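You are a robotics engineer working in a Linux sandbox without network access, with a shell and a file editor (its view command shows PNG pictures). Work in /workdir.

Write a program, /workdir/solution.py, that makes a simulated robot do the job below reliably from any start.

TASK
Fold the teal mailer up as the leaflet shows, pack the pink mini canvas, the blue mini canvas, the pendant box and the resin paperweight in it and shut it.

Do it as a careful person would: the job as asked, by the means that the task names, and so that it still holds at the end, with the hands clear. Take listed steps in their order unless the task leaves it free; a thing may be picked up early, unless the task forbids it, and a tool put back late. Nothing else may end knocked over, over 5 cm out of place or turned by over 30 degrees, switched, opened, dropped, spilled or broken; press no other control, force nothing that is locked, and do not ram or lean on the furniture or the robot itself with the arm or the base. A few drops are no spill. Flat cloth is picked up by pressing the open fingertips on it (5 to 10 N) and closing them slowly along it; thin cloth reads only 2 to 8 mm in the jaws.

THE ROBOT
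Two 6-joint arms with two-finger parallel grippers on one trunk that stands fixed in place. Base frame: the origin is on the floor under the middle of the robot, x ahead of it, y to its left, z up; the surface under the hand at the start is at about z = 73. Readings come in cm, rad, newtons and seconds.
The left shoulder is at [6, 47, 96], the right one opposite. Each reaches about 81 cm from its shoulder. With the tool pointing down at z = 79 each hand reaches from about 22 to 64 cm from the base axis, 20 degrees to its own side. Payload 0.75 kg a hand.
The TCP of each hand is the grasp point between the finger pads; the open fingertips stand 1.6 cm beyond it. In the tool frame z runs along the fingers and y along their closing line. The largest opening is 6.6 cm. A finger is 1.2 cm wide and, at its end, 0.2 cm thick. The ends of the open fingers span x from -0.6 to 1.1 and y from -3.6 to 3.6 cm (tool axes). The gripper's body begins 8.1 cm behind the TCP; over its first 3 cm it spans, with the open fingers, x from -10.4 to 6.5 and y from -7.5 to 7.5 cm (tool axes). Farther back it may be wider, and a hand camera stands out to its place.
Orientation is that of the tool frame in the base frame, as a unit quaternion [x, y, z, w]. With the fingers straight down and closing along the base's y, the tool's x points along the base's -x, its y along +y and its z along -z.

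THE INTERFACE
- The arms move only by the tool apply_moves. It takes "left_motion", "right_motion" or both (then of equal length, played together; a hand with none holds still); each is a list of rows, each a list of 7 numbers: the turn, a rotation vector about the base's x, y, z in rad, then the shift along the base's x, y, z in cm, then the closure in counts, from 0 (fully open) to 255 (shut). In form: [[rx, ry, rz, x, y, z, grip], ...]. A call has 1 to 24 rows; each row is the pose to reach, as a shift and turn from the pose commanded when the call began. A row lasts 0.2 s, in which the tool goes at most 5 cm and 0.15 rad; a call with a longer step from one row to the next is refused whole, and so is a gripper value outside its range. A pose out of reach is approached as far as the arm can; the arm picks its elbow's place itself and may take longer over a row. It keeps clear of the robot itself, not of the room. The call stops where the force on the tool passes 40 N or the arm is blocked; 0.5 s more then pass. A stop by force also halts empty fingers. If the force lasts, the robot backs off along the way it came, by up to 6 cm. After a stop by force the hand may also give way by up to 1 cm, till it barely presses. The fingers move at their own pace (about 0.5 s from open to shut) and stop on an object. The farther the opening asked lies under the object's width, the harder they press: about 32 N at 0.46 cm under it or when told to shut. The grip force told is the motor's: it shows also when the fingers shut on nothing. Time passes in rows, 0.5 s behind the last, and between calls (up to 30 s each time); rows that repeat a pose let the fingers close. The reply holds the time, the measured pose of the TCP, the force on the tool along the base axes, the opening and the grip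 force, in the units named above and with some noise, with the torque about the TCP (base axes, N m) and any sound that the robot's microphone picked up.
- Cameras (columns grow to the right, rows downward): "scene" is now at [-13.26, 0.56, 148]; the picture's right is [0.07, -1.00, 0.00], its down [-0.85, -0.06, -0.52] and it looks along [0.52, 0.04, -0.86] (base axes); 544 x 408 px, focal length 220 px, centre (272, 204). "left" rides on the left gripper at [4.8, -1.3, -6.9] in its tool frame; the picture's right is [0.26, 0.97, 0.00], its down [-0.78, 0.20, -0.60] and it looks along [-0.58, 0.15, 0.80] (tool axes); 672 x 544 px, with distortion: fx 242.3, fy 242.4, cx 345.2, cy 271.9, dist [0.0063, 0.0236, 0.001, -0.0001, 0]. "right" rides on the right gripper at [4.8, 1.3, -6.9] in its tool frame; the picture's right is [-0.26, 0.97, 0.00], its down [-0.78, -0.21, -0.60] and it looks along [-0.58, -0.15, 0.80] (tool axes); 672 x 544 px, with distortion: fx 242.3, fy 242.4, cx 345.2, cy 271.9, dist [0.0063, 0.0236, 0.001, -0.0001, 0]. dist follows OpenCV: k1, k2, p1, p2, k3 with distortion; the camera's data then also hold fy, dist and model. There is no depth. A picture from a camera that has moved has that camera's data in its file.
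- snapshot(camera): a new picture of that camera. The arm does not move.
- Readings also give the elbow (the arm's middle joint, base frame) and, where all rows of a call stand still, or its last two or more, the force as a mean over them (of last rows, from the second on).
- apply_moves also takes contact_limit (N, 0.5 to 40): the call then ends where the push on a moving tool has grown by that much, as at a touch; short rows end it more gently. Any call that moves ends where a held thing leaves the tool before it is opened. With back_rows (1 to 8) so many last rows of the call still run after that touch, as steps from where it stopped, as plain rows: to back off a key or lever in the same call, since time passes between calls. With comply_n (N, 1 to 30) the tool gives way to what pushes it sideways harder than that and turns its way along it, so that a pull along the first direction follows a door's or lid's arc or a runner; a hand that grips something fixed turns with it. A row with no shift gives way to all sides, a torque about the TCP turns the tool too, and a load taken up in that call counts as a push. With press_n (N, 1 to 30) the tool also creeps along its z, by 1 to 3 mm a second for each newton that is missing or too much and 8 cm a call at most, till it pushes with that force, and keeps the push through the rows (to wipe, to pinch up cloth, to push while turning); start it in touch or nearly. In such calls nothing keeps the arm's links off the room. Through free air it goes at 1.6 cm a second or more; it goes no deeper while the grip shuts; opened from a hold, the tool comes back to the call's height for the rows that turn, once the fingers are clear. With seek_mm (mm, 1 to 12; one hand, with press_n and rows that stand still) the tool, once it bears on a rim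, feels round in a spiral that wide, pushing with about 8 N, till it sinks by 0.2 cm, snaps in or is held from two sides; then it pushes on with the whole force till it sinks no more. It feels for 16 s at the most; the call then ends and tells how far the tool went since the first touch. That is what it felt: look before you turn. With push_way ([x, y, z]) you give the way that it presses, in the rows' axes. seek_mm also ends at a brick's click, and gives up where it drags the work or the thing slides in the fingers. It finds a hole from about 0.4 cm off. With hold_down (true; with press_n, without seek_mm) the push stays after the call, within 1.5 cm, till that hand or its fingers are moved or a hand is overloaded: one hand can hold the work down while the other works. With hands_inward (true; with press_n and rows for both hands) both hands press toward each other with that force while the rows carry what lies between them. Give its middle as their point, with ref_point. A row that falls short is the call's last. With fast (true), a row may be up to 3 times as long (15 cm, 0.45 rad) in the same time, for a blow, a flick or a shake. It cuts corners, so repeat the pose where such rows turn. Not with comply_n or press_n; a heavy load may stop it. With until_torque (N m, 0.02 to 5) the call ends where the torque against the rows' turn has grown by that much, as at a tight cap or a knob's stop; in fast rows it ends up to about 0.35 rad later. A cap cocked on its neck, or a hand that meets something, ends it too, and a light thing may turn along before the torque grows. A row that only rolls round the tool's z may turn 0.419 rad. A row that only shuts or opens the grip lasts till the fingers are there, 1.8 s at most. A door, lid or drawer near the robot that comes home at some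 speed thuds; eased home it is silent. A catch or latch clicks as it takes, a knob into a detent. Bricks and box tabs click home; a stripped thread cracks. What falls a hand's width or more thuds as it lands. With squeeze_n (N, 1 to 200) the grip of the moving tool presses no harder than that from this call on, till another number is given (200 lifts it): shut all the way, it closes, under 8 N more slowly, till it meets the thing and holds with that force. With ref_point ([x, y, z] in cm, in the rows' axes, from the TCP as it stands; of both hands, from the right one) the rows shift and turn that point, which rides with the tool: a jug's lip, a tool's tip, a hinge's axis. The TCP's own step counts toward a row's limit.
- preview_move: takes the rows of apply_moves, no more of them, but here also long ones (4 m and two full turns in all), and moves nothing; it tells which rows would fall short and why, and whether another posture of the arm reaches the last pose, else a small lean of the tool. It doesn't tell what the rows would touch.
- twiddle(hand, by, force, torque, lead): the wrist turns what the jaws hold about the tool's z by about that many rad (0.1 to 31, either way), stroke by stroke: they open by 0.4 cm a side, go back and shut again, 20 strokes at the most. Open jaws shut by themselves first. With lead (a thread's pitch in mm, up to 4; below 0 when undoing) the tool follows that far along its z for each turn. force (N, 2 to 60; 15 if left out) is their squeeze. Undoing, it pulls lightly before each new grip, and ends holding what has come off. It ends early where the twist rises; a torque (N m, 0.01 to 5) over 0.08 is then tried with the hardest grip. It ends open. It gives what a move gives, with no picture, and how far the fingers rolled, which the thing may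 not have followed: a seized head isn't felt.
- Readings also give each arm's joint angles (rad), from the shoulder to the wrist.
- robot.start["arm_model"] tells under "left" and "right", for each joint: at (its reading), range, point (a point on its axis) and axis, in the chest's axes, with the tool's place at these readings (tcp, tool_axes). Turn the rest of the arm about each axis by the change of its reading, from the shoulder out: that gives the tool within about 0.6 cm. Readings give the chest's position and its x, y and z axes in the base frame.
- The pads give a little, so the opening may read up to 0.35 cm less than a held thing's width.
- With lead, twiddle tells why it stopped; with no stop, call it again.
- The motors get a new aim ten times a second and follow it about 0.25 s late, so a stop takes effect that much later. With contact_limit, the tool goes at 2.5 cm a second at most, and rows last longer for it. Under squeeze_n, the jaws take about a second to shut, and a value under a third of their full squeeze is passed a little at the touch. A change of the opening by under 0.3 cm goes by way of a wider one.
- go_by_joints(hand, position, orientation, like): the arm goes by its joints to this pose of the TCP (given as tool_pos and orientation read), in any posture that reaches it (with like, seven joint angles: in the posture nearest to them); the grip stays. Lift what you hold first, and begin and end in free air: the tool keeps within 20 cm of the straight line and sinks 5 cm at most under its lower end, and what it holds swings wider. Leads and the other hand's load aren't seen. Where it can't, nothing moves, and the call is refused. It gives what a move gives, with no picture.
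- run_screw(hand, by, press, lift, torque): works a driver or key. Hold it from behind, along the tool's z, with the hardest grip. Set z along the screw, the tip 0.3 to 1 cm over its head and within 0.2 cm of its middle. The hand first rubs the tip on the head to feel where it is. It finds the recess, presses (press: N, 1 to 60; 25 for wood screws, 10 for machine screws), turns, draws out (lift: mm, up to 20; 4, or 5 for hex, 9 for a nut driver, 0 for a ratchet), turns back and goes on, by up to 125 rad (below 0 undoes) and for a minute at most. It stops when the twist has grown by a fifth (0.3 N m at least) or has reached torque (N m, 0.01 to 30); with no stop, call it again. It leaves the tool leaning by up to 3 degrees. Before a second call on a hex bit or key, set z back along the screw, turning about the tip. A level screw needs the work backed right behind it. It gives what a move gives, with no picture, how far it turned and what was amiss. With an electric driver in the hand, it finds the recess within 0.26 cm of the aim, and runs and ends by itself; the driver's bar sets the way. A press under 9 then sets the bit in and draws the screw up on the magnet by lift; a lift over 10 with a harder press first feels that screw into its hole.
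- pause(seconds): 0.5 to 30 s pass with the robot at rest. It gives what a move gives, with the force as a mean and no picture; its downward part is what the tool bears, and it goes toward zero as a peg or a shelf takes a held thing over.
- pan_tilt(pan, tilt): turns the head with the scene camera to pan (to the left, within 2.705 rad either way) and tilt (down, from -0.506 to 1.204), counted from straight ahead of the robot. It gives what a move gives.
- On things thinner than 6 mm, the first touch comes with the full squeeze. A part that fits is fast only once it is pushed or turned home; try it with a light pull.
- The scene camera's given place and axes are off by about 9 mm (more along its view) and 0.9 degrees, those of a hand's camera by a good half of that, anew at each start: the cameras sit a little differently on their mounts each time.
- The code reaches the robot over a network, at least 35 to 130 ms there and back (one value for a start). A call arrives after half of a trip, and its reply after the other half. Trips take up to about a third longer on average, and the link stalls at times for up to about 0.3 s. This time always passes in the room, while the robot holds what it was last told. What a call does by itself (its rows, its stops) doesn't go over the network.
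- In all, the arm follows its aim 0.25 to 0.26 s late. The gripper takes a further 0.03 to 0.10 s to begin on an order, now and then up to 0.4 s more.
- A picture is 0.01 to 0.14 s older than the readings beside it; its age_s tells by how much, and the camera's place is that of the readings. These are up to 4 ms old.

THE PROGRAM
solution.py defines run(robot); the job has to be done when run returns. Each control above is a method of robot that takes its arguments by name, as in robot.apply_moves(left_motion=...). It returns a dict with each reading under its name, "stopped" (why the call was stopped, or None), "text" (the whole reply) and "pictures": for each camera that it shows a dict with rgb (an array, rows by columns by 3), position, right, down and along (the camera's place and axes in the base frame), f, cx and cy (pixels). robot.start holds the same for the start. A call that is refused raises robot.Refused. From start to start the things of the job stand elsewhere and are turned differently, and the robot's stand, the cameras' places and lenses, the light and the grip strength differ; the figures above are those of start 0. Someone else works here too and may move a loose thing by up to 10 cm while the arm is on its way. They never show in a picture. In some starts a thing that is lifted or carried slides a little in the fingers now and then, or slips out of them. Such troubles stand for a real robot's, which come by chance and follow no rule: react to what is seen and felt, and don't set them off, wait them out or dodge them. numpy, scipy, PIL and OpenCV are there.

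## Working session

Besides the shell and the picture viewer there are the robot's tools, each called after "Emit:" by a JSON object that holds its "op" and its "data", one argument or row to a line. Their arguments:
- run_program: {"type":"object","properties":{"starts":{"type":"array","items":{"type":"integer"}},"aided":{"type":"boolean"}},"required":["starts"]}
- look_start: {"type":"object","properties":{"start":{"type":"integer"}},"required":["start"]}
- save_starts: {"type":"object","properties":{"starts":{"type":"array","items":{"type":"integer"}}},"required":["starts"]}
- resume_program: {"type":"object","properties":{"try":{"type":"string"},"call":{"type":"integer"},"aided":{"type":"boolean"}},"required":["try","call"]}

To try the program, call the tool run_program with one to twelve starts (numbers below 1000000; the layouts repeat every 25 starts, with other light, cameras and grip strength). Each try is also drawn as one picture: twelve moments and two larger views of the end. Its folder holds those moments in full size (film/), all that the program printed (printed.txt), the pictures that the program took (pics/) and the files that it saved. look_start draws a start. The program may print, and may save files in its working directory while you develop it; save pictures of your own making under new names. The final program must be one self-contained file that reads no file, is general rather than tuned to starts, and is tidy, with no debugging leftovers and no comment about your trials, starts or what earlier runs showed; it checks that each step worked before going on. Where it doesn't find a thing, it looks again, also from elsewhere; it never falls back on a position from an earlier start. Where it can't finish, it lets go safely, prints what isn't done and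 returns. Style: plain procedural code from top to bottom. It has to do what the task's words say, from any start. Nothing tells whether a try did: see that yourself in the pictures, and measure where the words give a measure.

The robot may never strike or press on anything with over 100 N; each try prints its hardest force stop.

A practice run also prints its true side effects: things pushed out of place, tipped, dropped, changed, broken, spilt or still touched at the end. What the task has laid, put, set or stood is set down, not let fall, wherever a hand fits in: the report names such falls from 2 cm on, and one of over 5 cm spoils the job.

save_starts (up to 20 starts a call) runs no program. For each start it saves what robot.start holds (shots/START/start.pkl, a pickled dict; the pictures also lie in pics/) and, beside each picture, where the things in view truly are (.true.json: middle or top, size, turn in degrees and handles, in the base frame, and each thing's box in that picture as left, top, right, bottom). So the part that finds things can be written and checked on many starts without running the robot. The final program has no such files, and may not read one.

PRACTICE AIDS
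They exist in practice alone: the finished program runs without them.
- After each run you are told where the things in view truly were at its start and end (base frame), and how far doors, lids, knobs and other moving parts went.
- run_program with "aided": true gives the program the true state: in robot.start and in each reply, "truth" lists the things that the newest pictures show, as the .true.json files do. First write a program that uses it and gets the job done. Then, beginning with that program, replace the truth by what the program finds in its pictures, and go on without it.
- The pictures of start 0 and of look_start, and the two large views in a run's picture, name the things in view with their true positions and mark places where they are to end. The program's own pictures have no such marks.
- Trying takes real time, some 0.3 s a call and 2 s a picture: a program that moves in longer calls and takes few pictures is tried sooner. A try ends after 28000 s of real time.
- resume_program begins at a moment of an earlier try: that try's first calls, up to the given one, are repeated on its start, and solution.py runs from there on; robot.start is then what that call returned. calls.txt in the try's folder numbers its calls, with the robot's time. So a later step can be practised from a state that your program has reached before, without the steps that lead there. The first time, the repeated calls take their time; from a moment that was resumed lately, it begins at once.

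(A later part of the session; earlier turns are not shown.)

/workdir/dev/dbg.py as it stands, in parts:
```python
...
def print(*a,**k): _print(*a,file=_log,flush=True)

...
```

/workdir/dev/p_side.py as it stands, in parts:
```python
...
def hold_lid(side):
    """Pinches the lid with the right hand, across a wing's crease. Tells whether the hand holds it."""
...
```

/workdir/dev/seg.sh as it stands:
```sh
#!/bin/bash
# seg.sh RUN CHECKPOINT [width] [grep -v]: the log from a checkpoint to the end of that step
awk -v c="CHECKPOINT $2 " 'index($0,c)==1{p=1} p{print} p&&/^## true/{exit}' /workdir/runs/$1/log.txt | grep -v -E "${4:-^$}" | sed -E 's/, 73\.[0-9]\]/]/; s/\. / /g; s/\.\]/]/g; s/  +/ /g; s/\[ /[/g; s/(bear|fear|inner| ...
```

```bash
cd /workdir; f=$(ls -d runs/090*); grep -E "^## [0-9]|^###|STOP" $f/log.txt | cut -c1-100; dev/seg.sh ${f#runs/} shut_lid0 220 | sed -E 's/(bear|fear|inner|outer|top)[LR][0-9]+ ?//g'; tail -6 $f/log.txt | cut -c1-220
```

```text
## 679 fold_wing_R -> True t1105 wall152 M[39.46 27.76] 100 back=84 bearL=90 bearR=90 fearL=90 fearR
## 719 fold_wing_L -> True t1203 wall287 M[42.41 23.88] -82 back=84 bearL=90 bearR=90 fearL=90 fearR
## 743 fold_tuck -> True t1240 wall351 M[43.07 32.44] -27 back=84 bearL=90 bearR=90 fearL=90 fearR=9
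  STOP 752 stopped in row 7 (left hand): the held thing left the tool; the commanded pose is now the
## 763 shut_lid -> True t1292 wall444 M[42.53 32.73] -28 back=90 bearL=90 bearR=90 fearL=90 fearR=90
### FINAL [41.5, 33.4, 73.1] y-25 t0 back=91 bearL=90 fearL=90 front=88 innerL=97 lid=91 outerL=90 t
CHECKPOINT shut_lid0 743 t 1240.0
> 743 station 43 34 -26 4
< 743 station -> True t1240 wall351 M[43.07 32.44] -27 
> 743 come_to
 744 t1246 travel<come_to l [-0.2 10.3 22.9] e0.6 F[3 -0 6] w6.60 | [42.4, 33.4] y-25 t0 back84 tuck56 wingL87 wingR87
745 look15 l ok 131/132 err [-0.59 -0.18] -0.9 tuck55(56) lid-1(1) tw[0.6 -1 0.4] sh[0.1 -0.1 0.3] 0.2s
 square hand -0.9 head -1.9 err [-0.71 -0.09]
< 746 come_to -> True t1246 wall358 M[41.69 33.31] -27 
 747 t1247 shut_lid<run l [-0 8.2 20.7] e0.3 F[16 2 0] w3.99 | [42.4, 33.4] y-25 t0 back84 tuck56 wingL87 wingR87
748 look16 l ok 112/123 err [-0.85 0.09] -1.6 tuck55(56) lid-0(1) tw[0.2 -0.2 0.1] sh[0 -0 0.3] 0.2s
 749 t1248 settle<shut_lid l [-0.1 7.4 19.3] e0.1 F[16 2 -1] w3.99 | [42.4, 33.4] y-25 t0 back84 tuck56 wingL87 wingR87
 750 t1251 follows<follows l [0.1 6.5 17.1] e0.2 F[-5 -2 4] w5.05 | [42.4, 33.4] y-25 t0 back84 lid2 tuck72 wingL87 wingR87
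 gripF 1.0
 751 t1253 follows<follows l [0.2 5 15.8] e0.6 F[13 2 1] w4.26 | [42.4, 33.4] y-25 t0 back84 lid7 tuck95 wingL87 wingR87
 gripF 1.4
 STOP 752 stopped in row 7 (left hand): the held thing left the tool; the commanded pose is now the measured one
 752 t1255 follows<follows l [0.2 4.8 15.6] e3.4 F[-13 0 1] w3.43 | [42.3, 33.3] y-25 t0 back84 lid8 tuck108 wingL87 wingR87
 753 t1257 follows<follows l [0.4 3 14.2] e0.4 F[14 -2 4] w3.43 | [42.3, 33.3] y-25 t0 back88 front89 lid15 tuck126 wingL87 wingR87
 gripF 1.3
 754 t1260 follows<follows l [0.2 -1.3 10.5] e0.3 F[-6 4 6] w3.50 | [41.7, 33.8] y-25 t0 back91 front89 lid50 tuck131 wingL88 wingR88
 gripF 2.8
 755 t1263 follows<follows l [0.1 -2.5 7.1] e0.4 F[-6 8 8] w3.50 | [41.5, 34.3] y-25 t0 back91 front89 lid75 tuck130 wingL88 wingR88
 gripF 3.0
 756 t1265 follows<follows l [-0.1 -3.1 7.4] e0.4 F[9 -7 -3] w3.80 | [41.5, 34.2] y-25 t0 back91 front88 lid76 tuck114 wingL89 wingR89
 gripF 5.3
 757 t1267 follows<follows l [-0 -4.3 7.2] e0.4 F[11 -7 -2] w5.64 | [41.5, 33.7] y-25 t0 front88 lid80 tuck97 wingL89 wingR89
 gripF 0.5
 758 t1269 follows<follows l [0.1 -5 5.5] e0.8 F[-18 9 28] w6.60 | [41.4, 33.5] y-25 t0 front88 lid91 tuck88 wingL89 wingR89
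 gripF 0.2
 760 t1285 lift_off<shut_lid l [0 -5.2 5.6] e0.4 F[0 2 -7] w6.60 | [41.5, 33.4] y-25 t0 front88 lid91 tuck89 wingL89 wingR89
 761 t1286 lift_off<shut_lid l [-0.1 -5.2 13.4] e0.3 F[-0 0 -7] w6.60 | [41.5, 33.4] y-25 t0 front88 lid91 tuck89 wingL89 wingR89
> 761 lid_is_shut -1
 762 t1292 travel<lid_is_shut l [0 -13.8 16.2] e0.5 F[2 -3 5] w6.60 | [41.5, 33.4] y-25 t0 front88 lid91 tuck89 wingL89 wingR89
763 look17 l ok 169/179 err [1.03 -0.67] -2.5 lid92(91) tw[-3.9 0.9 0.7] sh[-0 0 -0.6] 0.4s
< 763 lid_is_shut -> True t1292 wall444 M[42.53 32.73] -28 
## 763 shut_lid -> True t1292 wall444 M[42.53 32.73] -28 back90 front87 lid92 tuck90 wingL85 wingR87
## true back91 front88 lid91 tuck89 wingL89 wingR89
## true back=91 bearL=90 bearR=90 fearL=90 fearR=90 front=88 innerL=97 innerR=97 lid=91 outerL=90 outerR=90 topL=82 topR=82 tuck=89 wingL=89 wingR=89
765 end F[ 2. -3.  5.] e[-0.  0.  0.][-0. -0. -0.] w6.60 | [41.5, 33.4, 73.1] y-25 t0 front=88.0 lid=91.0 tuck=88.6 wingL=89.0 wingR=89.0
768 later F[-1.  1.  3.] e[-0.1  0.1 -0.5][ 0.  0. -0.] w6.60 | [41.5, 33.4, 73.1] y-25 t0 front=88.0 lid=91.0 tuck=88.6 wingL=89.0 wingR=89.0
  770 t1320 travel<park l [-23.8  20.3  29.8] e0.7 F[10.  5.  4.] w6.60 | [41.5, 33.4, 73.1] y-25 t0 back=91 bearL=90 fearL=90 front=88 innerL=97 lid=91 outerL=90 topL=82 tuck=89 wingL=89
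  771 t1322 unpinch<clear_hands r [ 23.9 -74.6  30. ] e0.0 F[-1. -0. -1.] w6.57 | [41.5, 33.4, 73.1] y-25 t0 back=91 bearL=90 fearL=90 front=88 innerL=97 lid=91 outerL=90 topL=82 tuck=89 wingL=89
### FINAL [41.5, 33.4, 73.1] y-25 t0 back=91 bearL=90 fearL=90 front=88 innerL=97 lid=91 outerL=90 topL=82 tuck=89 wingL=89
```

```bash
cd /workdir/dev
sed -n 110,250p p_model.py; cat p_see.py p_finger.py; sed -n 16,90p p_item.py; cat mk.sh
```

```text
def camera_of(pic):
    u, _, vt = np.linalg.svd(np.array([pic['right'], pic['down'], pic['along']], float).T)
    return pose(u @ vt, pic['position'])


def distort(pic, x, y):
    k1, k2, p1, p2, k3 = pic.get('dist', (0, 0, 0, 0, 0))
    r = np.minimum(x * x + y * y, 6.0)
    g = 1 + r * (k1 + r * (k2 + r * k3))
    return x * g + 2 * p1 * x * y + p2 * (r + 2 * x * x), y * g + p1 * (r + 2 * y * y) + 2 * p2 * x * y


def project(pic, cam, points):
    c = (np.asarray(points, float) - cam[:3, 3]) @ cam[:3, :3]
    z = np.maximum(c[..., 2], 1e-2)
    x, y = distort(pic, c[..., 0] / z, c[..., 1] / z)
    return np.stack([pic['f'] * x + pic['cx'], pic.get('fy', pic['f']) * y + pic['cy']], -1)


def rays_of(pic, cam, pixels):
    x0, y0 = (pixels[:, 0] - pic['cx']) / pic['f'], (pixels[:, 1] - pic['cy']) / pic.get('fy', pic['f'])
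    x0, y0 = np.clip(x0, -2.2, 2.2), np.clip(y0, -2.2, 2.2)
    x, y = x0, y0
    for _ in range(12):
        xd, yd = distort(pic, x, y)
        x, y = x + 0.55 * (x0 - xd), y + 0.55 * (y0 - yd)
    return np.c_[x, y, np.ones_like(x)] @ cam[:3, :3].T


def sample(image, pixels):
    pixels = np.clip(pixels, -1e4, 1e4).astype(np.float32)
    return cv2.remap(image, pixels[..., 0], pixels[..., 1], cv2.INTER_LINEAR, borderMode=cv2.BORDER_REPLICATE)


def in_picture(pic, pixels, margin):
    h, w = pic['rgb'].shape[:2]
    return (pixels[..., 0] > margin) & (pixels[..., 0] < w - 1 - margin) & (pixels[..., 1] > margin) & (pixels[..., 1] < h - 1 - margin)


def channels(pic):
    """Adds to a picture how teal and how bright each pixel is, with the table's colour taken as white."""
    if 'teal' not in pic:
        rgb = cv2.GaussianBlur(pic['rgb'].astype(np.float32), (0, 0), 0.7)
        flat = rgb[::4, ::4].reshape(-1, 3)
        pale = flat[flat.min(1) > 0.6 * flat.max(1)]
        pale = pale[pale.sum(1) >= np.percentile(pale.sum(1), 75)] if len(pale) > 50 else flat
        lowest = flat.min(1) * (flat.max(1) < 245)
        cast_of_light = np.median(flat[lowest >= np.percentile(lowest, 96)], 0) + 1
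        pic['white'] = rgb / np.maximum(cast_of_light * np.median(pale, 0).mean() / cast_of_light.mean(), 60).astype(np.float32)
        pic['teal'] = (pic['white'][..., 1] + pic['white'][..., 2]) / 2 - pic['white'][..., 0]
        pic['light'], pic['bright'] = pic['white'].mean(2), pic['white'].max(2)
        pic['is_teal'] = (pic['teal'] > 0.05) & (pic['teal'] > 0.35 * pic['light'])
    return pic


# ---------------------------------------------------------------- fitting the mailer to a picture
def rim_points(shape, eye, rim):
    """Points on the panels' edges, on the face that the eye sees, and the edges' directions."""
    k = rim[:, 0].astype(int)
    turns, shifts = shape[0][k], shape[1][k]
    face = np.sign(np.einsum('ij,ij->i', eye - shifts, turns[:, :, 2]))
    points = np.einsum('ijk,ik->ij', turns, np.c_[rim[:, 1:3], face * CARD / 2]) + shifts
    return points, np.einsum('ijk,ik->ij', turns[:, :, :2], rim[:, 3:5]), face


def outline_in(pic, cam, angles):
    """The edge points that lie on the mailer's outline in this picture, clear of the dark fingers, with their pixels and outward normals."""
    shape = fold(angles)
    points, along, face = rim_points(shape, cam[:3, 3], RIM)
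    uv = project(pic, cam, points)
    step = project(pic, cam, points + 0.05 * along) - uv
    scale = np.linalg.norm(step, axis=1) + 1e-9
    normal = np.c_[-step[:, 1], step[:, 0]] / scale[:, None] * (face * RIM[:, 5])[:, None]
    keep = in_picture(pic, uv, 6) & ((points - cam[:3, 3]) @ cam[:3, 2] > 1) & (scale > 0.03)
    for off, want in ((-1.5, RIM[:, 0]), (2.0, -1), (4.0, -1)):
        keep &= cast(shape, cam[:3, 3], rays_of(pic, cam, uv + off * normal)) == want
    keep &= sample(pic['bright'], np.array([uv + off * normal for off in (3, 6, 10)])).max(0) > 0.3
    return RIM[keep], uv[keep], normal[keep]


def find_edges(pic, uv, normal, reach):
    """Along each normal, the nearest step from teal to something pale. Gives its offset and whether there is one."""
    offs = np.arange(-reach - 7, reach + 8.0)
    line = uv[:, None] + offs[None, :, None] * normal[:, None]
    teal, light = sample(pic['teal'], line), sample(pic['light'], line)
    inside = sample(pic['is_teal'].astype(np.float32), line) > 0.5
    drop = np.zeros_like(teal)
    drop[:, 1:-1] = teal[:, :-2] - teal[:, 2:]
    mid = np.arange(7, len(offs) - 7)
    pale = np.max([light[:, mid + i] - np.maximum(teal[:, mid + i], 0) for i in (2, 4, 7)], 0)
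    good = ((drop[:, mid] >= drop[:, mid - 1]) & (drop[:, mid] > drop[:, mid + 1]) & (drop[:, mid] > 0.2 * teal[:, mid - 3])
            & inside[:, mid - 3] & (teal[:, mid + 3] < 0.45 * teal[:, mid - 3]) & (pale > 0.33) & in_picture(pic, line[:, mid], 3))
    best = mid[np.argmin(np.where(good, np.abs(offs[mid]), 1e3), 1)]
    rows = np.arange(len(uv))
    a, b, c = (drop[rows, best + i] for i in (-1, 0, 1))
    return offs[best] + np.clip(0.5 * (a - c) / np.minimum(a - 2 * b + c, -1e-6), -0.5, 0.5), good.any(1)


def fit_view(pic, view, slack, angles, loose, reaches, start=None):
    """Moves the camera and the loose creases till the outline matches the picture.
    view: offsets -> the camera in the mailer frame; slack: the doubts of these offsets; loose: crease -> doubt in degrees.
    Gives the offsets, the angles and how many outline points matched, of how many."""
    channels(pic)
    free, n = list(loose), len(slack)
    doubt = np.r_[slack, [loose[name] for name in free]]

    def state(v):
        w = v * doubt
        return view(w[:n]), {**angles, **{name: angles.get(name, 0.0) + d for name, d in zip(free, w[n:])}}

    v, matched, total = np.zeros(len(doubt)), 0, 0
    if start is not None:
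        v[:n] = start / doubt[:n]
    for reach in reaches:
        rim, uv, normal = outline_in(pic, *state(v))
        total = len(rim)
        off, found = find_edges(pic, uv, normal, reach) if total >= 8 else (None, [])
        if np.sum(found) < 8:
            return np.zeros(n), angles, 0, total
        rim, goal, normal = rim[found], (uv + off[:, None] * normal)[found], normal[found]

        def miss(u):
            c, a = state(u)
            return np.sum((project(pic, c, rim_points(fold(a), c[:3, 3], rim)[0]) - goal) * normal, 1)

        for _ in range(3):
            e = miss(v)
            J = np.array([(miss(v + 1e-3 * d) - e) / 1e-3 for d in np.eye(len(v))]).T
            width = max(0.7, reach / 4)
            w = 0.3 / width ** 2 / (1 + (e / width) ** 2)
            v = v - np.linalg.solve(J.T @ (J * w[:, None]) + np.eye(len(v)), J.T @ (w * e) + v)
        matched = int(np.sum(np.abs(miss(v)) < 1.3))
    return (v * doubt)[:n], state(v)[1], matched, total


# ---------------------------------------------------------------- finding the mailer
def silhouette_miss(pic, cam, angles):
    """How many of a grid of pixels gainsay this shape of the mailer."""
    if 'grid' not in channels(pic):
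        h, w = pic['teal'].shape
        step = 2 if w < 600 else 6
        v, u = np.mgrid[2:h:step, 2:w:step].reshape(2, -1)
        pale = (pic['light'] > 0.4) & ~pic['is_teal']
        pic['grid'] = rays_of(pic, np.eye(4), np.c_[u, v].astype(float)), pic['is_teal'][v, u], pale[v, u]
    rays, teal, pale = pic['grid']
    hit = cast(fold(angles), cam[:3, 3], rays @ cam[:3, :3].T) >= 0
    return int(np.sum(hit & pale) + np.sum(~hit & teal))


def search_mailer(pic, angles, yaws):
    """For each yaw, the place at which the mailer covers most teal in a picture of the head's camera; the likeliest first."""
    cam, points = camera_of(channels(pic)), surface(angles)
    score = cv2.GaussianBlur(pic['is_teal'] - 1.0 * ((pic['light'] > 0.4) & ~pic['is_teal']), (0, 0), 1.2).astype(np.float32)
    places = np.array([(x, y, TABLE) for x in np.arange(20, 64, 1.5) for y in np.arange(-14, 60, 1.5)])
    found = []
    for yaw in yaws:
        total = sample(score, project(pic, cam, places[:, None] + points @ turn_about(UP, yaw).T)).mean(1)
        found.append(flat_pose(*places[total.argmax(), :2], yaw))
    return sorted(found, key=lambda T: silhouette_miss(pic, np.linalg.inv(T) @ cam, angles))


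def level(T):
    return flat_pose(T[0, 3], T[1, 3], yaw_of(T))


def mailer_in_scene(pic, angles, yaws):
    """The mailer's pose in a picture of the head's camera, or None."""
    fits = []
    for T in search_mailer(pic, angles, yaws)[:5]:
        cam = np.linalg.inv(T) @ camera_of(pic)
        w, _, matched, total = fit_view(pic, lambda w: nudge(w) @ cam, [0.004, 0.004, 0.1, 2, 2, 0.6], angles, {}, (6, 4, 3, 3))
        fits.append((matched, total, level(T @ np.linalg.inv(nudge(w)))))
    matched, total, T = max(fits, key=lambda f: f[0])
    return T if matched > 0.3 * total and matched > 40 else None


def fit_hand_view(pic, view, slack, angles, loose, wide, start=None):
    """Fits the mailer to a hand camera's picture, and tries other angles for the loose creases."""
    reaches = (40, 28, 18, 12, 8, 5, 3, 3) if wide > 1 else (20, 12, 8, 5, 3, 3)
    near = {name: min(doubt, 8) for name, doubt in loose.items()}
    best = fit_view(pic, view, slack, angles, near, reaches, start)
    tried = {**dict.fromkeys(loose, 0.0), **best[1]}
    for name, doubt in loose.items():
        if doubt > 8:
            options = [a for a in angles.get(name, 0.0) + np.arange(-doubt, doubt + 1, 6.0) if a > -6] + [tried[name]]
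            tried[name] = min(options, key=lambda a: silhouette_miss(pic, view(best[0]), {**tried, name: a}))
    if any(tried[name] != best[1].get(name) for name in loose):
        other = fit_view(pic, view, slack, tried, near, reaches[-5:], best[0])
        best = min(best, other, key=lambda f: silhouette_miss(pic, view(f[0]), f[1]))
    return best


def seek_in_view(pic, view, slack, angles, loose):
    """Fits the mailer from the likeliest of many offsets."""
    trials = np.random.default_rng(0).normal(size=(160, len(slack))) * slack
    starts = [None] + sorted(trials, key=lambda w: silhouette_miss(pic, view(w), angles))[:3]
    return max((fit_hand_view(pic, view, slack, angles, loose, 2, w) for w in starts), key=lambda fit: fit[2] ** 2 / (fit[3] + 1))
# ---------------------------------------------------------------- where the hand camera sits on the hand
# Two straight edges of a shut finger in the tool frame (a point at the tip, and the slopes dx/dz and dy/dz) and the tip's own edge.
FINGER = [0.844, 0.195, 1.64, -0.208, -0.416, -0.127, -0.007, 0.35, -0.095]


def finger_edges(opening, shape=FINGER):
    """Short pieces (start, end) along the fingers' outlines, each with a point inside the finger."""
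    x1, y1, z1, dx1, dy1, x0, y0, dx0, dy0 = shape
    pieces = []
    for s in (-1, 1):
        def at(x, y, z):
            return [x, s * (opening / 2 + y), z]
        for d in np.linspace(0.35, 4.0, 16):
            inside = at(0.25, 0.1 * d, z1 - d)
            pieces.append([at(x1 - dx1 * e, y1 - dy1 * e, z1 - e) for e in (d, d + 0.1)] + [inside])
            pieces.append([at(x0 - dx0 * e, y0 - dy0 * e, z1 - e) for e in (d, d + 0.1)] + [inside])
        for f in np.linspace(0.25, 0.7, 8):
            pieces.append([at(x0 + (x1 - x0) * e, 0.0, z1) for e in (f, f + 0.05)] + [at(0.25, 0.2, z1 - 1)])
    return np.array(pieces)


def finger_steps(pic, mount, pieces, reach):
    """Where the dark fingers end along the normals of the pieces: pixels, normals, and whether it is clear there."""
    a, b, inside = project(pic, mount, pieces).transpose(1, 0, 2)
    normal = (b - a)[:, ::-1] * (1, -1) / np.linalg.norm(b - a, axis=1)[:, None]
    normal *= np.sign(np.sum(normal * (a - inside), 1))[:, None]
    offs = np.arange(-reach - 3, reach + 4.0)
    top = sample(channels(pic)['bright'], a[:, None] + offs[None, :, None] * normal[:, None])
    mid = np.arange(3, len(offs) - 3)
    rise = np.zeros_like(top)
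    rise[:, 1:-1] = top[:, 2:] - top[:, :-2]
    good = ((rise[:, mid] >= rise[:, mid - 1]) & (rise[:, mid] > rise[:, mid + 1]) & (top[:, mid - 3] < 0.33)
            & (top[:, mid + 3] > 1.7 * top[:, mid - 3]) & (top[:, mid + 3] > 0.33) & (rise[:, mid] > 0.06))
    best = mid[np.argmin(np.where(good, np.abs(offs[mid]), 1e3), 1)]
    p, q, r = (rise[np.arange(len(a)), best + i] for i in (-1, 0, 1))
    off = offs[best] + np.clip(0.5 * (p - r) / np.minimum(p - 2 * q + r, -1e-6), -0.5, 0.5)
    return a + off[:, None] * normal, normal, good.any(1)


def fit_mount(pic, mount, opening):
    """The camera's true pose in the tool frame, from the open fingers' outlines; and the share of them that matched."""
    pieces = finger_edges(opening)
    doubt = np.array([0.01, 0.01, 0.01, 0.4, 0.4, 0.4])
    v = np.zeros(6)
    for reach in (45, 30, 20, 12, 6, 4, 3):
        goal, normal, found = finger_steps(pic, mount @ nudge(v * doubt), pieces, reach)

        def miss(u):
            return np.sum((project(pic, mount @ nudge(u * doubt), pieces[:, 0]) - goal) * normal, 1)[found]

        for _ in range(4):
            e = miss(v)
            J = np.array([(miss(v + 1e-3 * d) - e) / 1e-3 for d in np.eye(6)]).T
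            width = max(0.6, reach / 4)
            w = 0.5 / width ** 2 / (1 + (e / width) ** 2)
            v = v - np.linalg.solve(J.T @ (J * w[:, None]) + np.eye(6), J.T @ (w * e) + v)
    return mount @ nudge(v * doubt), np.sum(np.abs(miss(v)) < 1.2) / len(pieces)


def nominal_mount(hand):
    s = 1 if hand == 'left' else -1
    along, right = np.array([-0.577, 0.153 * s, 0.802]), np.array([0.256 * s, 0.967, 0.0])
    return camera_of({'right': right, 'down': np.cross(along, right), 'along': along, 'position': [4.8, -1.28 * s, -6.93]})
        return np.clip((value - low) / span, 0, 1)

    if name == 'pink canvas':
        return lit * above(r - g, 0.04, 0.1) * above(b - g + 0.12 * (r - g), -0.01, 0.03) * above(r - b, 0.0, 0.03)
    if name == 'blue canvas':
        return lit * above(b - r, 0.022, 0.055) * above(b - g - 0.2 * (g - r), 0.0, 0.022) * above(g - r, -0.003, 0.012)
    redness = (r - g) / np.maximum(r - b, 0.05)
    if name == 'pendant box':
        return above(white[..., 0], 0.5, 0.15) * above(r - b, 0.09, 0.05) * above(redness, 0.34, 0.05) * above(-redness, -0.59, 0.05)
    return lit * above(r - b, 0.04, 0.08) * above(redness, 0.57, 0.05) * above(-redness, -0.98, 0.1)


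def spot_thing(name, pic, cam, centre, span, top):
    """The middle of the place that has most of a thing's colour, within a span of a centre, and how much it has."""
    xs, ys = (middle + np.arange(-half, half + 0.01, 0.25) for middle, half in zip(centre, span))
    grid = np.stack(np.broadcast_arrays(xs[:, None], ys, top), -1)
    uv = project(pic, cam, grid)
    marks = sample(colour_of(name, pic).astype(np.float32), uv) * in_picture(pic, uv, 2)
    disc = cv2.getStructuringElement(cv2.MORPH_ELLIPSE, (25, 25)).astype(np.float32)
    ring = np.pad(disc, 10) - 0.7 * (cv2.getStructuringElement(cv2.MORPH_ELLIPSE, (45, 45)) - cv2.dilate(np.pad(disc, 10), np.ones((7, 7))))
    score = cv2.GaussianBlur(cv2.filter2D(marks.astype(np.float32), -1, ring / disc.sum()), (0, 0), 2)
    return grid[np.unravel_index(score.argmax(), score.shape)], score.max()


def rim_of(name):
    """Points round a thing's top face, and their outward normals."""
    width, length, _ = THINGS[name]
    if name == 'paperweight':
        normals = np.array([(cosine(a), sine(a), 0) for a in range(0, 360, 8)])
        return normals * width / 2, normals
    along = np.linspace(-0.44, 0.44, 12)
    points = [(s * width / 2, f * length, 0) for s in (-1, 1) for f in along] + [(f * width, s * length / 2, 0) for s in (-1, 1) for f in along]
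    return np.array(points), np.repeat([(-1, 0, 0), (1, 0, 0), (0, -1, 0), (0, 1, 0)], 12, 0).astype(float)


def fit_thing(name, pic, cam, near, deep=0.0, yaw=0.0, trust=0.0):
    """The pose of a thing's top face that best matches its outline in a picture, and how well it does (0 to 1).
    deep is the doubt about its height; trust is the weight of the yaw expected."""
    points, normals = rim_of(name)
    white, marks = channels(pic)['white'], colour_of(name, pic).astype(np.float32)
    sight = unit(near - cam[:3, 3])

    def score(trials, reach):
        c, s = np.cos(trials[:, 3:4]), np.sin(trials[:, 3:4])

        def turned(rim):
            return np.stack([c * rim[:, 0] - s * rim[:, 1], s * rim[:, 0] + c * rim[:, 1], c * rim[:, 2]], -1)

        out = turned(normals)
        rim = turned(points) + (near + trials[:, :3] * (1, 1, 0) + trials[:, 2:3] * sight / sight[2])[:, None]
        rim[..., 2] -= THINGS[name][2] * (np.sum((cam[:3, 3] - rim) * out, -1) > 0)
        inner, outer = (sample(white, project(pic, cam, rim + d * out)) for d in (-reach, reach))
        step = np.clip(np.abs(inner - outer).max(2) / 0.12, 0, 1) * (np.minimum(inner.max(2), outer.max(2)) > 0.25)
        step -= 0.6 * sum(sample(marks, project(pic, cam, rim + d * out)) for d in (0.4, 0.9))
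        step = np.where(in_picture(pic, project(pic, cam, rim), 3), step, 0.5)
        return step.mean(1) - 0.04 * np.sum(trials[:, :2] ** 2, 1) - 0.02 * trials[:, 2] ** 2 - trust * np.sin(trials[:, 3] - np.radians(yaw)) ** 2

    def grid(*axes):
        return np.array(np.meshgrid(*axes)).reshape(4, -1).T

    turns = [0] if name == 'paperweight' else np.radians(np.arange(0, 90 if name == 'pendant box' else 180, 6))
    trials = grid(*[np.arange(-1.2, 1.21, 0.3)] * 2, [-deep, 0, deep], turns)
    best = trials[score(trials, 0.25).argmax()]
    for size, reach in ((0.12, 0.16), (0.06, 0.1), (0.04, 0.08)):
        steps = np.arange(-2, 3) * size
        trials = best + grid(steps, steps, 3 * steps * deep, steps / 4 * (len(turns) > 1))
        scores = score(trials, reach)
        best = trials[scores >= scores.max() - 0.01].mean(0)
    return pose(turn_about(UP, np.degrees(best[3])), near + best[:3] * (1, 1, 0) + best[2] * sight / sight[2]), scores.max()
#!/bin/bash
cd /workdir/dev; cat p_head.py p_model.py p_see.py p_finger.py p_arm.py p_move.py p_look.py p_ops.py p_side.py p_item.py p_pack.py p_shut.py p_main.py dbg.py "$@" > ../solution.py; python3 -m py_compile ../solution.py; date
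```

View /workdir/runs/090_start14/film.png

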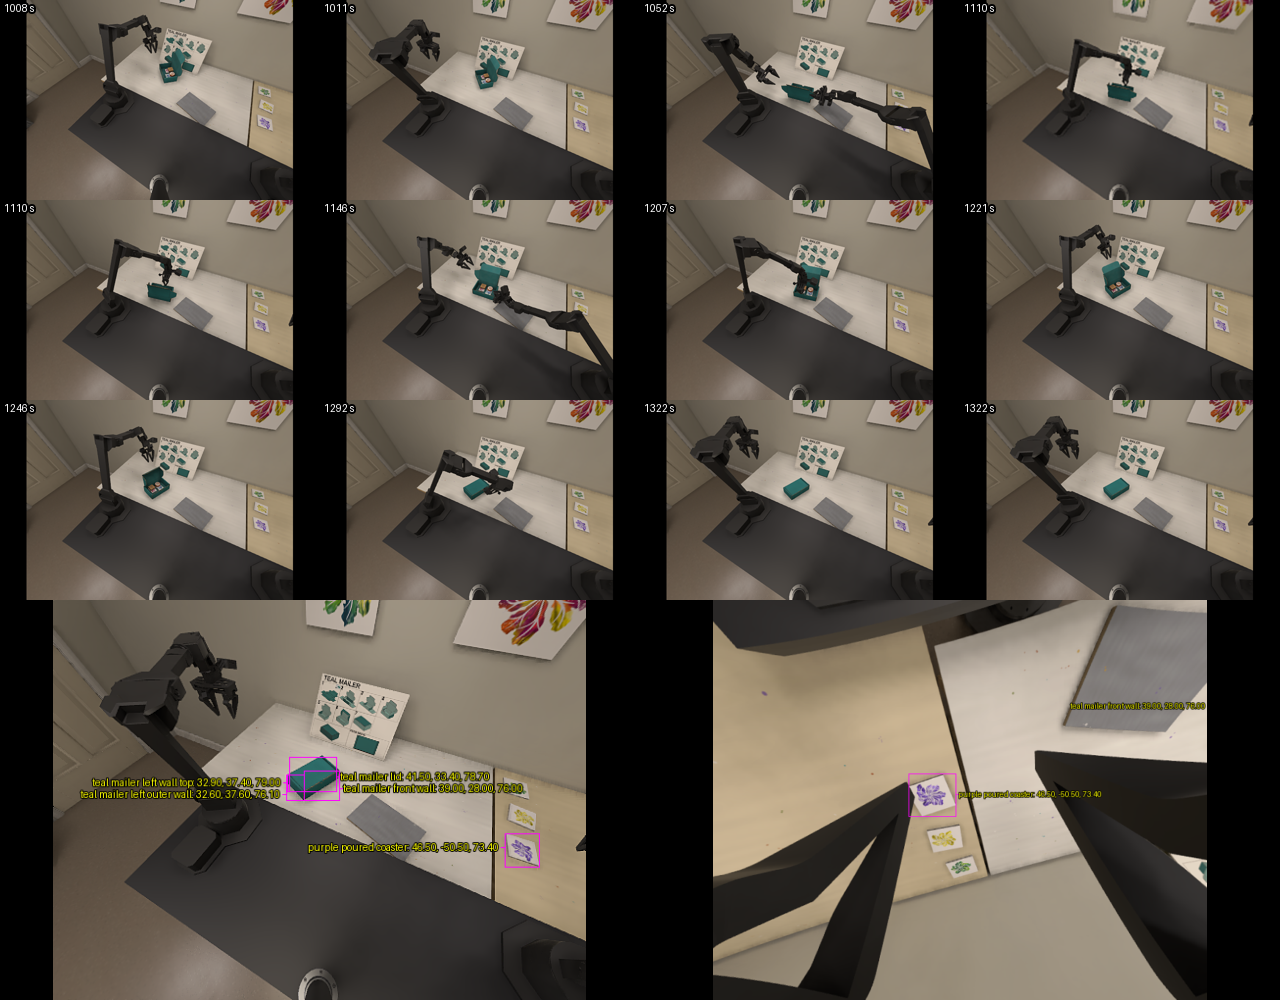

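```bash
cd /workdir; F='s/(bear|fear)[LR][0-9]+ ?//g; s/<lock_side//; s/<close_side//'; dev/seg.sh 087_start43 close_side_R0 190 "settle|lower" | sed -E "$F" | head -50
```

```text
CHECKPOINT close_side_R0 287 t 603.0
> 287 station 41 28 90 2
< 287 station -> True t603 wall981 M[40.67 28.21] 89 
> 287 come_to
 288 t608 travel<come_to l [12.8 -0.1 11.6] e0.7 F[14 1 -6] w6.59 | [40.8, 28.1] y88 t0 back76 front83 outerR28
289 look39 l ok 111/153 err [0.36 -0.31] 0.1 front84(83) back75(76) outerR27(28) tw[-1.8 -1.3 -0.3] sh[-0 0 -0.8] 0.2s
 square hand 0.1 head -0.1 err [0.32 -0.31]
< 290 come_to -> True t608 wall988 M[41.12 27.79] 88 
> 290 hold_lid_L
 291 t613 travel<hold_lid r [-17.5 10.1 14.3] e1.7 F[-5 -13 5] w6.59 | [40.8, 28.1] y88 t0 outerR28
294 look40 r ok 194/256 err [0.31 -0.31] -0.1 lid-0(-0) back76 tw[-1.3 -0.1 2.6] sh[1.5 -0.4 0.9] 0.2s
 295 t617 hold_lid r [-9.2 8.9 12 ] e0.5 F[-5 -16 6] w6.59 | [40.8, 28.1] y88 t0 outerR28
 297 t619 pinch<hold_lid r [-8.9 9 12.4] e0.1 F[-2 -0 4] w0.18 | [40.6, 28.1] y89 t0 outerR28
< 297 hold_lid_L -> True t619 wall1001 M[41.11 27.79] 88 
 298 t621 lean_lid r [-8.6 6 12.7] e0.6 F[-10 -15 8] w0.18 | [40.9, 28.4] y87 t1 lid5 outerR27 wingL2
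299 look41 l ok 122/153 err [0.4 -0.38] 0.4 lid4(5) back86 outerR28(27) tw[-0.8 -0.4 -0.2] sh[-0 -0 -0.1] 0.2s
> 299 lock_side_R 2
 300 t623 stand_side l [24 3.2 2.1] e0.2 F[-4 -1 4] w0.00 | [40.9, 28.4] y87 t1 lid5 outerL29 outerR27 wingL2
 301 t625 stand_side l [16.6 4.3 7.5] e0.2 F[-13 -3 2] w4.46 | [40.8, 28.3] y88 t0 innerR4 lid4 outerR64 topR5
 302 t628 stand_side l [10 4.5 5.6] e0.2 F[-11 1 10] w4.50 | [40.8, 28.3] y88 t0 back88 innerR12 lid4 outerR90 topR64
 303 t629 roll_side l [9.2 4.4 5.3] e0.4 F[-1 3 15] w2.81 | [40.9, 28.2] y88 t0 back88 innerR20 lid4 outerR90 topR78
 304 t631 roll_side l [9.2 4.4 5 ] e0.7 F[9 0 4] w2.38 | [41.0, 28.2] y87 t0 back88 innerR42 lid3 outerR90 topR80
 305 t634 roll_side l [8.8 4.6 1 ] e0.4 F[-12 2 7] w2.66 | [41.0, 28.2] y87 t0 back88 innerR82 lid3 outerR89 topR80
 306 t634 roll_side l [9.5 4.7 1.1] e0.3 F[12 -5 -8] w2.70 | [40.9, 28.4] y88 t0 back88 innerR88 lid3 outerR89 topR80
 307 t636 roll_side l [9.7 4.6 1.2] e0.3 F[7 -3 -0] w0.83 | [41.0, 28.4] y87 t1 back88 innerR108 lid4 outerR90 topR73
 308 t638 press_home l [9.7 4.6 1.2] e0.2 F[8 -3 0] w0.90 | [41.0, 28.4] y87 t1 back88 innerR108 lid4 outerR90 topR72
 315 t647 press_home l [9.5 4.3 1.3] e1.1 F[-15 2 27] w0.83 | [41.2, 28.2] y87 t0 back87 innerR105 lid4 outerR90 topR75
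 316 t649 press_home l [9.6 3.9 1 ] e0.9 F[-6 -0 20] w2.23 | [41.2, 28.2] y87 t0 back87 innerR103 lid4 outerR90 topR76
 319 t654 press_home l [9.5 3.8 0.9] e1.4 F[-11 1 27] w0.86 | [41.2, 28.2] y87 t0 back87 innerR104 lid4 outerR90 topR76
 320 t655 press_home l [9.5 3.8 0.9] e1.4 F[-13 1 26] w2.20 | [41.2, 28.2] y87 t0 back87 innerR103 lid4 outerR90 topR76
 322 t659 lock_side l [9.8 4.5 1.7] e0.3 F[13 -2 -6] w2.20 | [40.9, 28.4] y89 t0 back88 innerR103 lid4 outerR90 topR76
 323 t660 lock_side l [9.6 4.5 1.7] e0.2 F[13 -4 -1] w0.86 | [40.9, 28.4] y89 t0 back88 innerR104 lid4 outerR90 topR76
 324 t662 press_home l [9.7 4.6 1.7] e0.2 F[11 -3 -0] w0.94 | [40.9, 28.4] y89 t0 back88 innerR104 lid4 outerR90 topR76
 331 t671 press_home l [9.6 4.3 1.2] e0.9 F[-18 3 27] w0.83 | [40.9, 28.4] y89 t0 back87 innerR105 lid3 outerR90 topR75
 332 t673 press_home l [9.6 4.2 1.1] e0.9 F[-16 2 24] w2.23 | [40.9, 28.4] y88 t0 back87 innerR105 lid3 outerR90 topR74
 333 t675 press_home l [9.6 4.1 1 ] e0.9 F[-20 3 24] w0.90 | [40.9, 28.4] y88 t0 back87 innerR106 lid3 outerR90 topR74
 335 t678 press_home l [9.6 4.1 1 ] e1.1 F[-12 2 26] w2.20 | [41.0, 28.4] y88 t0 back87 innerR105 lid3 outerR90 topR74
 337 t681 lock_side l [9.8 4.6 1.7] e0.4 F[14 -3 -8] w2.20 | [40.9, 28.4] y89 t0 back88 innerR105 lid3 outerR90 topR74
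 338 t683 lock_side l [9.7 4.6 1.6] e0.2 F[11 -4 -1] w0.86 | [40.9, 28.4] y89 t0 back88 innerR106 lid3 outerR90 topR74
 339 t684 press_home l [9.7 4.6 1.6] e0.2 F[3 -2 -2] w0.94 | [40.9, 28.5] y89 t0 back88 innerR106 lid3 outerR90 topR74
 346 t694 press_home l [9.6 4.4 1.2] e1.0 F[-13 2 26] w0.83 | [40.9, 28.4] y88 t0 back88 innerR106 lid3 outerR90 topR74
 347 t696 press_home l [9.6 4.2 1 ] e0.9 F[-11 1 24] w2.23 | [40.9, 28.4] y88 t0 back87 innerR105 lid3 outerR90 topR74
 349 t700 press_home l [9.6 4 1 ] e1.2 F[-15 2 25] w0.86 | [41.0, 28.4] y88 t0 back87 innerR106 lid4 outerR90 topR75
 350 t701 press_home l [9.6 4 1 ] e1.2 F[-12 1 24] w2.20 | [41.1, 28.3] y88 t0 back87 innerR104 lid4 outerR90 topR75
 352 t705 lock_side l [9.8 4.6 1.7] e0.3 F[15 -2 -7] w2.20 | [40.9, 28.4] y89 t0 back88 innerR104 lid4 outerR90 topR75
 353 t707 lock_side l [9.7 4.5 1.7] e0.3 F[12 -3 0] w0.86 | [40.9, 28.4] y88 t0 back88 innerR105 lid4 outerR90 topR75
 354 t708 unpinch l [9.8 4.5 1.6] e0.3 F[2 -0 -6] w6.59 | [40.9, 28.4] y88 t0 back88 innerR105 lid4 outerR90 topR74
 355 t710 lock_side l [11.6 4.4 12.3] e0.2 F[-1 -1 -8] w6.59 | [40.9, 28.4] y89 t0 innerR105 lid4 outerR90 topR74
 356 t712 lock_side l [12.9 0.1 15.8] e0.3 F[-15 -2 -1] w6.59 | [40.9, 28.4] y89 t0 lid4 outerL29 topR74
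358 look42 l ok 149/198 err [0.42 -0.19] -1.4 outerR86 topR80(74) innerR0 tw[-2.3 -1.3 -0.2] sh[-0 -0 -0.4] 0.2s
```

```bash
cd /workdir; for s in 25 27 29 31 36 40 41 42 43 44 47 48; do echo -n "$s: "; grep -E "^## [0-9]" runs/087_start$s/log.txt | awk '{t=substr($6,2); printf "%s%s:%d ", substr($3,6,9), ($5=="True"?"":"!"), t-p; p=t}' | sed 's/ear_//g; s/_side_/S/g' | cut -c1-260; done
```

```text
25: front:242 back:142 bearL:50 fearL:54 fearR:37 e_sides:79 SR:63 SL:125 wing_R:101 wing_L:96 pinkcanva:68 bluecanva:59 pendantbo:51 paperweig:55 tuck:36 lid!:22 lid!:26 wing_L!:59 lid!:17 lid!:0 wing_L!:0 
27: front:271 back:140 bearL:36 fearL:58 fearR:37 e_sides:80 SR:149 SL:80 wing_R:103 wing_L:97 pinkcanva:68 bluecanva:60 pendantbo:47 paperweig:50 tuck:36 lid!:56 
29: front:330 back:148 bearL:50 fearL:59 fearR:40 e_sides:81 SR:50 SL:93 wing_R:108 wing_L!:98 wing_L!:47 
31: front:190 back:209 bearL:58 fearL:56 fearR:38 e_sides:77 SR!:272 SR:40 SL:76 wing_R:103 wing_L:101 pinkcanva:68 bluecanva:58 pendantbo:56 paperweig:61 tuck:37 
36: front:257 back:168 bearL:36 fearL:55 fearR:39 e_sides:77 SR:52 SL:77 wing_R:100 wing_L:98 pinkcanva:69 bluecanva:55 pendantbo:58 paperweig:50 tuck:40 lid!:51 lid!:138 
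40: front:156 back:142 bearL:38 fearL:39 fearR:38 e_sides:78 SR:55 SL:82 wing_R:102 wing_L:99 pinkcanva:71 bluecanva:51 pendantbo:28 paperweig:29 tuck:38 lid!:25 lid!:57 lid!:102 lid!:54 
41: front:183 back:188 bearL:55 fearL:40 fearR:38 e_sides:80 SR:46 SL!:55 SL:41 wing_R:102 wing_L:97 pinkcanva:42 bluecanva:52 pendantbo:57 paperweig:55 tuck:37 lid!:52 lid!:51 lid!:119 lid!:106 
42: front:237 back:143 bearL:51 fearL:39 fearR:48 e_sides:76 SR:46 SL!:26 e_sides:64 SL!:19 
43: front:202 back:156 bearL:50 fearL:58 fearR:59 e_sides:78 SR!:286 SR:41 SL:106 wing_R:105 wing_L:97 pinkcanva:76 bluecanva:63 pendantbo:26 paperweig:27 tuck:38 lid!:54 
44: front:223 back:140 bearL:51 fearL:39 fearR:36 e_sides:77 SR:46 SL:75 wing_R:102 wing_L:94 pinkcanva:71 bluecanva:56 pendantbo:51 paperweig:54 tuck:37 lid!:36 lid!:56 lid!:57 lid!:96 
47: front:148 back:137 bearL:52 fearL:56 fearR:39 e_sides:77 SR:46 SL:102 wing_R:101 wing_L:98 pinkcanva:69 bluecanva:62 pendantbo:55 paperweig:47 tuck:39 lid!:54 lid!:65 lid!:60 
48: front:178 back:147 bearL:53 fearL:58 fearR:38 e_sides:79 SR:219 SL:107 wing_R:104 wing_L:99 pinkcanva:74 bluecanva:59 pendantbo:55 paperweig:56 tuck:36 lid!:53 
```

```bash
cd /workdir; F='s/(bear|fear)[LR][0-9]+ ?//g; s/<lock_side//; s/<close_side//; s/\| \[[0-9., ]+\]//'; for s in 43 31 48 27; do echo == $s; awk '/^CHECKPOINT close_side_R0/{p=1} /^CHECKPOINT close_side_L0/{exit} p' runs/087_start$s/log.txt | grep -E -B1 -A1 "HEARD|^> .*lock_side|^## [0-9]" | grep -v -E '^--|CHECKP|station|^## true' | sed -E 's/, 73\.[0-9]\]/]/; s/\. / /g; s/\.\]/]/g; s/  +/ /g; s/\[ /[/g; s/([a-zLR])=/\1/g' | sed -E "$F" | cut -c1-150; done
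```

```text
== 43
299 look41 l ok 122/153 err [0.4 -0.38] 0.4 lid4(5) back86 outerR28(27) tw[-0.8 -0.4 -0.2] sh[-0 -0 -0.1] 0.2s
> 299 lock_side_R 2
 300 t623 stand_side l [24 3.2 2.1] e0.2 F[-4 -1 4] w0.00  y87 t1 lid5 outerL29 outerR27 wingL2
< 358 lock_side_R -> False t712 wall1175 M[41.32 28.21] 88 
> 358 lock_side_R 2
 359 t715 gather_side l [10.3 4.6 5.6] e0.3 F[-9 -1 6] w6.59  y89 t0 back88 innerR105 lid4 outerR90 topR74
< 414 lock_side_R -> False t799 wall1331 M[41.1 28.24] 88 
> 414 lock_side_R 2
 415 t802 gather_side l [10.4 4.5 5.7] e0.3 F[-11 -1 6] w6.55  y89 t0 back88 innerR105 lid3 outerR90 topR74
473 look45 l ok 161/187 err [0.53 -0.23] -0.5 lid3(1) back85 tw[-0.5 0 -0.3] sh[-0 -0 -0] 0.2s
## 473 close_side_R -> False t889 wall1525 M[41.13 28.37] 89 back85 front84 innerR72 lid3 outerL31 outerR86 topR-3
484 look48 l ok 151/167 err [0.37 -0.17] -0.1 lid7(6) back87 outerR87(90) tw[0 0.1 -0 ] sh[0 0 -0] 0.2s
> 484 lock_side_R 2
 485 t902 stand_side l [23.8 3.2 6.6] e0.4 F[4 2 5] w0.00  y89 t0 back89 lid6 outerL29
 494 t920 lower<press_home l [9.6 4.3 1.9] e0.5 F[-16 -0 13] w0.94  y89 t2 back88 innerR101 lid4 outerR90 topR80
 HEARD 495 ['heard: click, click']
 495 t921 lower<press_home l [9.6 4.2 1.8] e0.6 F[-8 -0 17] w0.94  y89 t1 back88 innerR100 lid5 outerR90 topR80
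502 look49 l ok 46/64 err [-0.09 -0.18] -0.4 lid5(0) back85(88) tw[-0.7 -1 -0.3] sh[0 -0 -0.3] 0.2s
## 502 close_side_R -> True t930 wall1600 M[40.71 28.62] 91 back85 front86 innerR98 lid5 outerL31 outerR90 topR82
== 31
335 look43 l ok 82/188 err [-0.07 -0.59] -0.2 back84 lid4(5) outerR29(26) tw[1.3 -0.5 1 ] sh[0 0 -0] 1.1s
> 335 lock_side_R 2
 336 t648 stand_side l [23.9 3.2 1.9] e0.3 F[4 2 4] w0.00  y91 t1 lid5 outerL26 outerR26
< 391 lock_side_R -> False t733 wall1226 M[40.03 28.89] 92 
> 391 lock_side_R 2
 392 t737 gather_side l [13.7 4.7 5.5] e0.3 F[-12 -3 5] w6.61  y94 t0 innerR67 lid5 outerR51 topR44 wingL-2
< 440 lock_side_R -> False t812 wall1363 M[39.79 29.01] 93 
> 440 lock_side_R 2
 441 t816 gather_side l [13.6 4.6 5.8] e0.5 F[-8 -2 5] w6.61  y95 t0 innerR67 lid5 outerR51 topR44 wingL-3
496 look47 l ok 128/168 err [0.13 -0.11] -1.9 back78 lid5(1) tw[-0.4 -0.4 0.1] sh[-0 -0 -0.1] 0.2s
## 496 close_side_R -> False t900 wall1561 M[39.73 29.19] 94 back78 front87 innerR2 lid5 outerL33 outerR52 topR81
508 look50 l ok 95/151 err [0.03 -0.28] -1.5 back85 lid7(7) outerR51(50) tw[0.7 -0.5 0.7] sh[0 0 -0] 1.2s
> 508 lock_side_R 2
 509 t915 gather_side l [13.6 4.8 5.4] e0.3 F[-11 -4 4] w6.61  y96 t2 innerR69 lid7 outerR50 topR44
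 517 t929 lower<press_home l [9.5 4.6 2 ] e0.6 F[-14 1 13] w0.91  y95 t2 back86 innerR104 lid7 outerR90 topR76
 HEARD 518 ['heard: click, click']
 518 t930 lower<press_home l [9.5 4.5 2 ] e0.8 F[-20 3 21] w0.91  y95 t2 back86 innerR101 lid7 outerR90 topR80
525 look51 l ok 85/138 err [-0.5 -0.07] -1.4 back85(86) lid4(0) tw[-1.5 1.8 -0.7] sh[-0 -0 0.1] 1.1s
## 525 close_side_R -> True t940 wall1632 M[39.5 28.93] 97 back85 front86 innerR98 lid4 outerL33 outerR90 topR82
== 48
263 look35 l ok 99/191 err [-0.13 -0.33] -0.2 back85 lid2(5) outerR30(25) tw[0.5 -1.1 1 ] sh[0 -0 -0.1] 1.2s
> 263 lock_side_R 2
 264 t575 stand_side l [23.9 3.3 2.4] e0.3 F[1 0 4] w0.00  y92 t2 lid5 outerL27 outerR25 wingL2
< 310 lock_side_R -> False t651 wall1137 M[40.17 28.91] 93 
> 310 lock_side_R 2
 311 t655 gather_side l [13.4 4.6 5.5] e0.4 F[-10 -2 6] w6.58  y96 t0 innerR72 lid5 outerR51 topR34
< 349 lock_side_R -> False t721 wall1278 M[40.17 28.91] 93 
> 349 lock_side_R 2
 350 t725 gather_side l [13.7 4.3 5.7] e0.4 F[-10 -2 7] w6.60  y108 t4 innerR76 lid3 outerR51 topR41 wingL-12
 370 t761 press_home l [9.7 4.2 2.5] e1.3 F[-16 4 27] w0.85  y98 t4 back86 innerR108 outerR90 topR72 wingL-3
 HEARD 371 ['heard: click, click']
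 371 t763 press_home l [9.5 4.1 2.4] e1.3 F[-13 2 24] w2.26  y97 t4 back86 innerR100 outerR90 topR80 wingL-3
378 look38 l ok 60/92 err [-0.38 0.35] -1.6 back85(86) lid2(1) tw[-0.1 1.7 0.2] sh[0 -0 0.1] 1.2s
## 378 close_side_R -> True t772 wall1365 M[39.22 29.55] 96 back85 front86 innerR98 lid2 outerL28 outerR90 topR82
== 27
304 look41 l ok 156/204 err [-0.19 -0.21] -1.1 back89 lid2(3) outerR23(24) tw[0 0 0] sh[0 -0 -0] 0.1s
> 304 lock_side_R 2
 305 t644 stand_side l [23.8 3.1 1.3] e0.4 F[-7 -4 5] w0.00  y90 t0 lid3 outerL28 outerR24
< 367 lock_side_R -> False t736 wall1293 M[40.82 27.5 ] 90 
> 367 lock_side_R 2
 368 t739 gather_side l [10.4 4.4 5.7] e0.4 F[-6 -0 5] w6.60  y91 t1 back90 innerR103 lid2 outerR90 topR76 wingL-2
 379 t756 lower<press_home l [9.2 4.5 1.2] e0.6 F[-11 -2 14] w0.94  y91 t0 back89 innerR101 lid2 outerR90 topR79
 HEARD 380 ['heard: click, click']
 380 t757 lower<press_home l [9.2 4.4 1.1] e0.8 F[-6 -2 13] w0.96  y91 t0 back88 innerR100 lid2 outerR90 topR80
389 look44 l ok 230/264 err [-0.06 -0.45] -0.9 back87(89) lid2(1) tw[-1.2 -2 0.2] sh[-0 0 -0.2] 0.2s
## 389 close_side_R -> True t771 wall1352 M[40.84 27.25] 91 back87 front86 innerR98 lid2 outerL28 outerR90 topR82
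```

```bash
cd /workdir; python3 - <<'E'
import re,glob
for f in sorted(glob.glob('runs/08[57]_start*/log.txt')):
    L=open(f).read().split('\n'); out=[]; seq=[]; side=''
    for i,l in enumerate(L):
        if l.startswith('> ') and 'lock_side' in l: side=l.split()[2][-1]; seq=[]; first=True
        m=re.search(r'(lower<press_home|press_home<lock_side) l \[ *([-\d.]+) +([-\d.]+) +([-\d.]+) *\] e[\d.]+ F\[ *([-\d.]+) +([-\d.]+) +([-\d.]+) *\] w([\d.]+).* t(\d+) ',l)
        if m:
            t=re.search('top'+side+r'=(\d+)',l); seq.append((float(m[4]),float(m[7]),int(t[1]) if t else 0,int(m[9]),'click' in L[i-1]))
        if l.startswith('< ') and 'lock_side' in l and seq:
            c=[s for s in seq if s[4]]; hard=[s for s in seq if s[1]>=20]
            out.append(f"{side}:"+(f"click z{c[-1][0]} F{c[-1][1]:.0f} t{c[-1][3]} n{seq.index(c[-1])}" if c else f"NO z{hard[0][0] if hard else None} top{max(s[2] for s in seq)} t{seq[-1][3]}"))
    print(f[5:17],' | '.join(out))
E
```

```text
085_start1/l R:click z2.8 F3 t6 n18 | L:click z1.6 F19 t0 n4
085_start10/ R:click z1.3 F15 t0 n4 | L:NO zNone top81 t0
085_start12/ R:click z1.6 F24 t1 n5 | L:click z2.0 F7 t0 n1
085_start13/ R:click z1.7 F11 t1 n1 | L:click z2.1 F20 t1 n1
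085_start14/ R:click z2.0 F23 t2 n13 | L:click z1.4 F24 t2 n14
085_start20/ R:click z2.0 F24 t0 n4 | L:click z1.8 F15 t0 n16
085_start21/ R:click z1.8 F9 t1 n1 | L:click z1.6 F25 t1 n1
085_start3/l R:NO z0.9 top70 t0 | R:NO z1.6 top76 t0 | R:NO z0.9 top71 t1 | R:click z1.6 F23 t3 n3 | L:click z2.5 F17 t0 n1
085_start5/l R:click z1.9 F14 t3 n1 | L:click z2.0 F17 t2 n1
085_start7/l R:click z2.0 F10 t0 n1 | L:click z1.7 F12 t0 n3
085_start8/l R:click z1.7 F11 t0 n1 | L:click z1.9 F9 t0 n16
085_start9/l R:click z1.6 F18 t1 n3 | L:click z1.9 F17 t0 n1
087_start25/ R:click z2.2 F21 t3 n10 | L:click z1.3 F9 t0 n0
087_start27/ R:NO z1.1 top80 t0 | R:click z1.1 F13 t0 n5 | L:click z1.9 F11 t0 n1
087_start29/ R:click z2.0 F25 t0 n2 | L:click z1.6 F22 t0 n10
087_start31/ R:NO z1.8 top73 t0 | R:NO z1.8 top70 t0 | R:NO z1.8 top69 t0 | R:click z2.0 F21 t2 n2 | L:click z1.9 F15 t0 n4
087_start36/ R:click z1.9 F23 t1 n5 | L:click z2.0 F8 t1 n1
087_start40/ R:click z1.7 F25 t1 n6 | L:click z2.3 F14 t1 n1
087_start41/ R:click z1.8 F23 t1 n2 | L:click z2.0 F6 t1 n1
087_start42/ R:click z1.6 F12 t3 n1
087_start43/ R:NO z1.4 top76 t0 | R:NO z1.7 top76 t0 | R:NO z1.7 top76 t0 | R:click z1.8 F17 t1 n2 | L:click z2.2 F12 t0 n14
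087_start44/ R:click z1.4 F9 t1 n1 | L:click z1.9 F8 t0 n1
087_start47/ R:click z1.7 F10 t1 n1 | L:click z1.7 F22 t0 n16
087_start48/ R:NO z1.9 top62 t0 | R:NO z2.7 top69 t4 | R:click z2.4 F24 t4 n12 | L:NO z1.7 top92 t0
```

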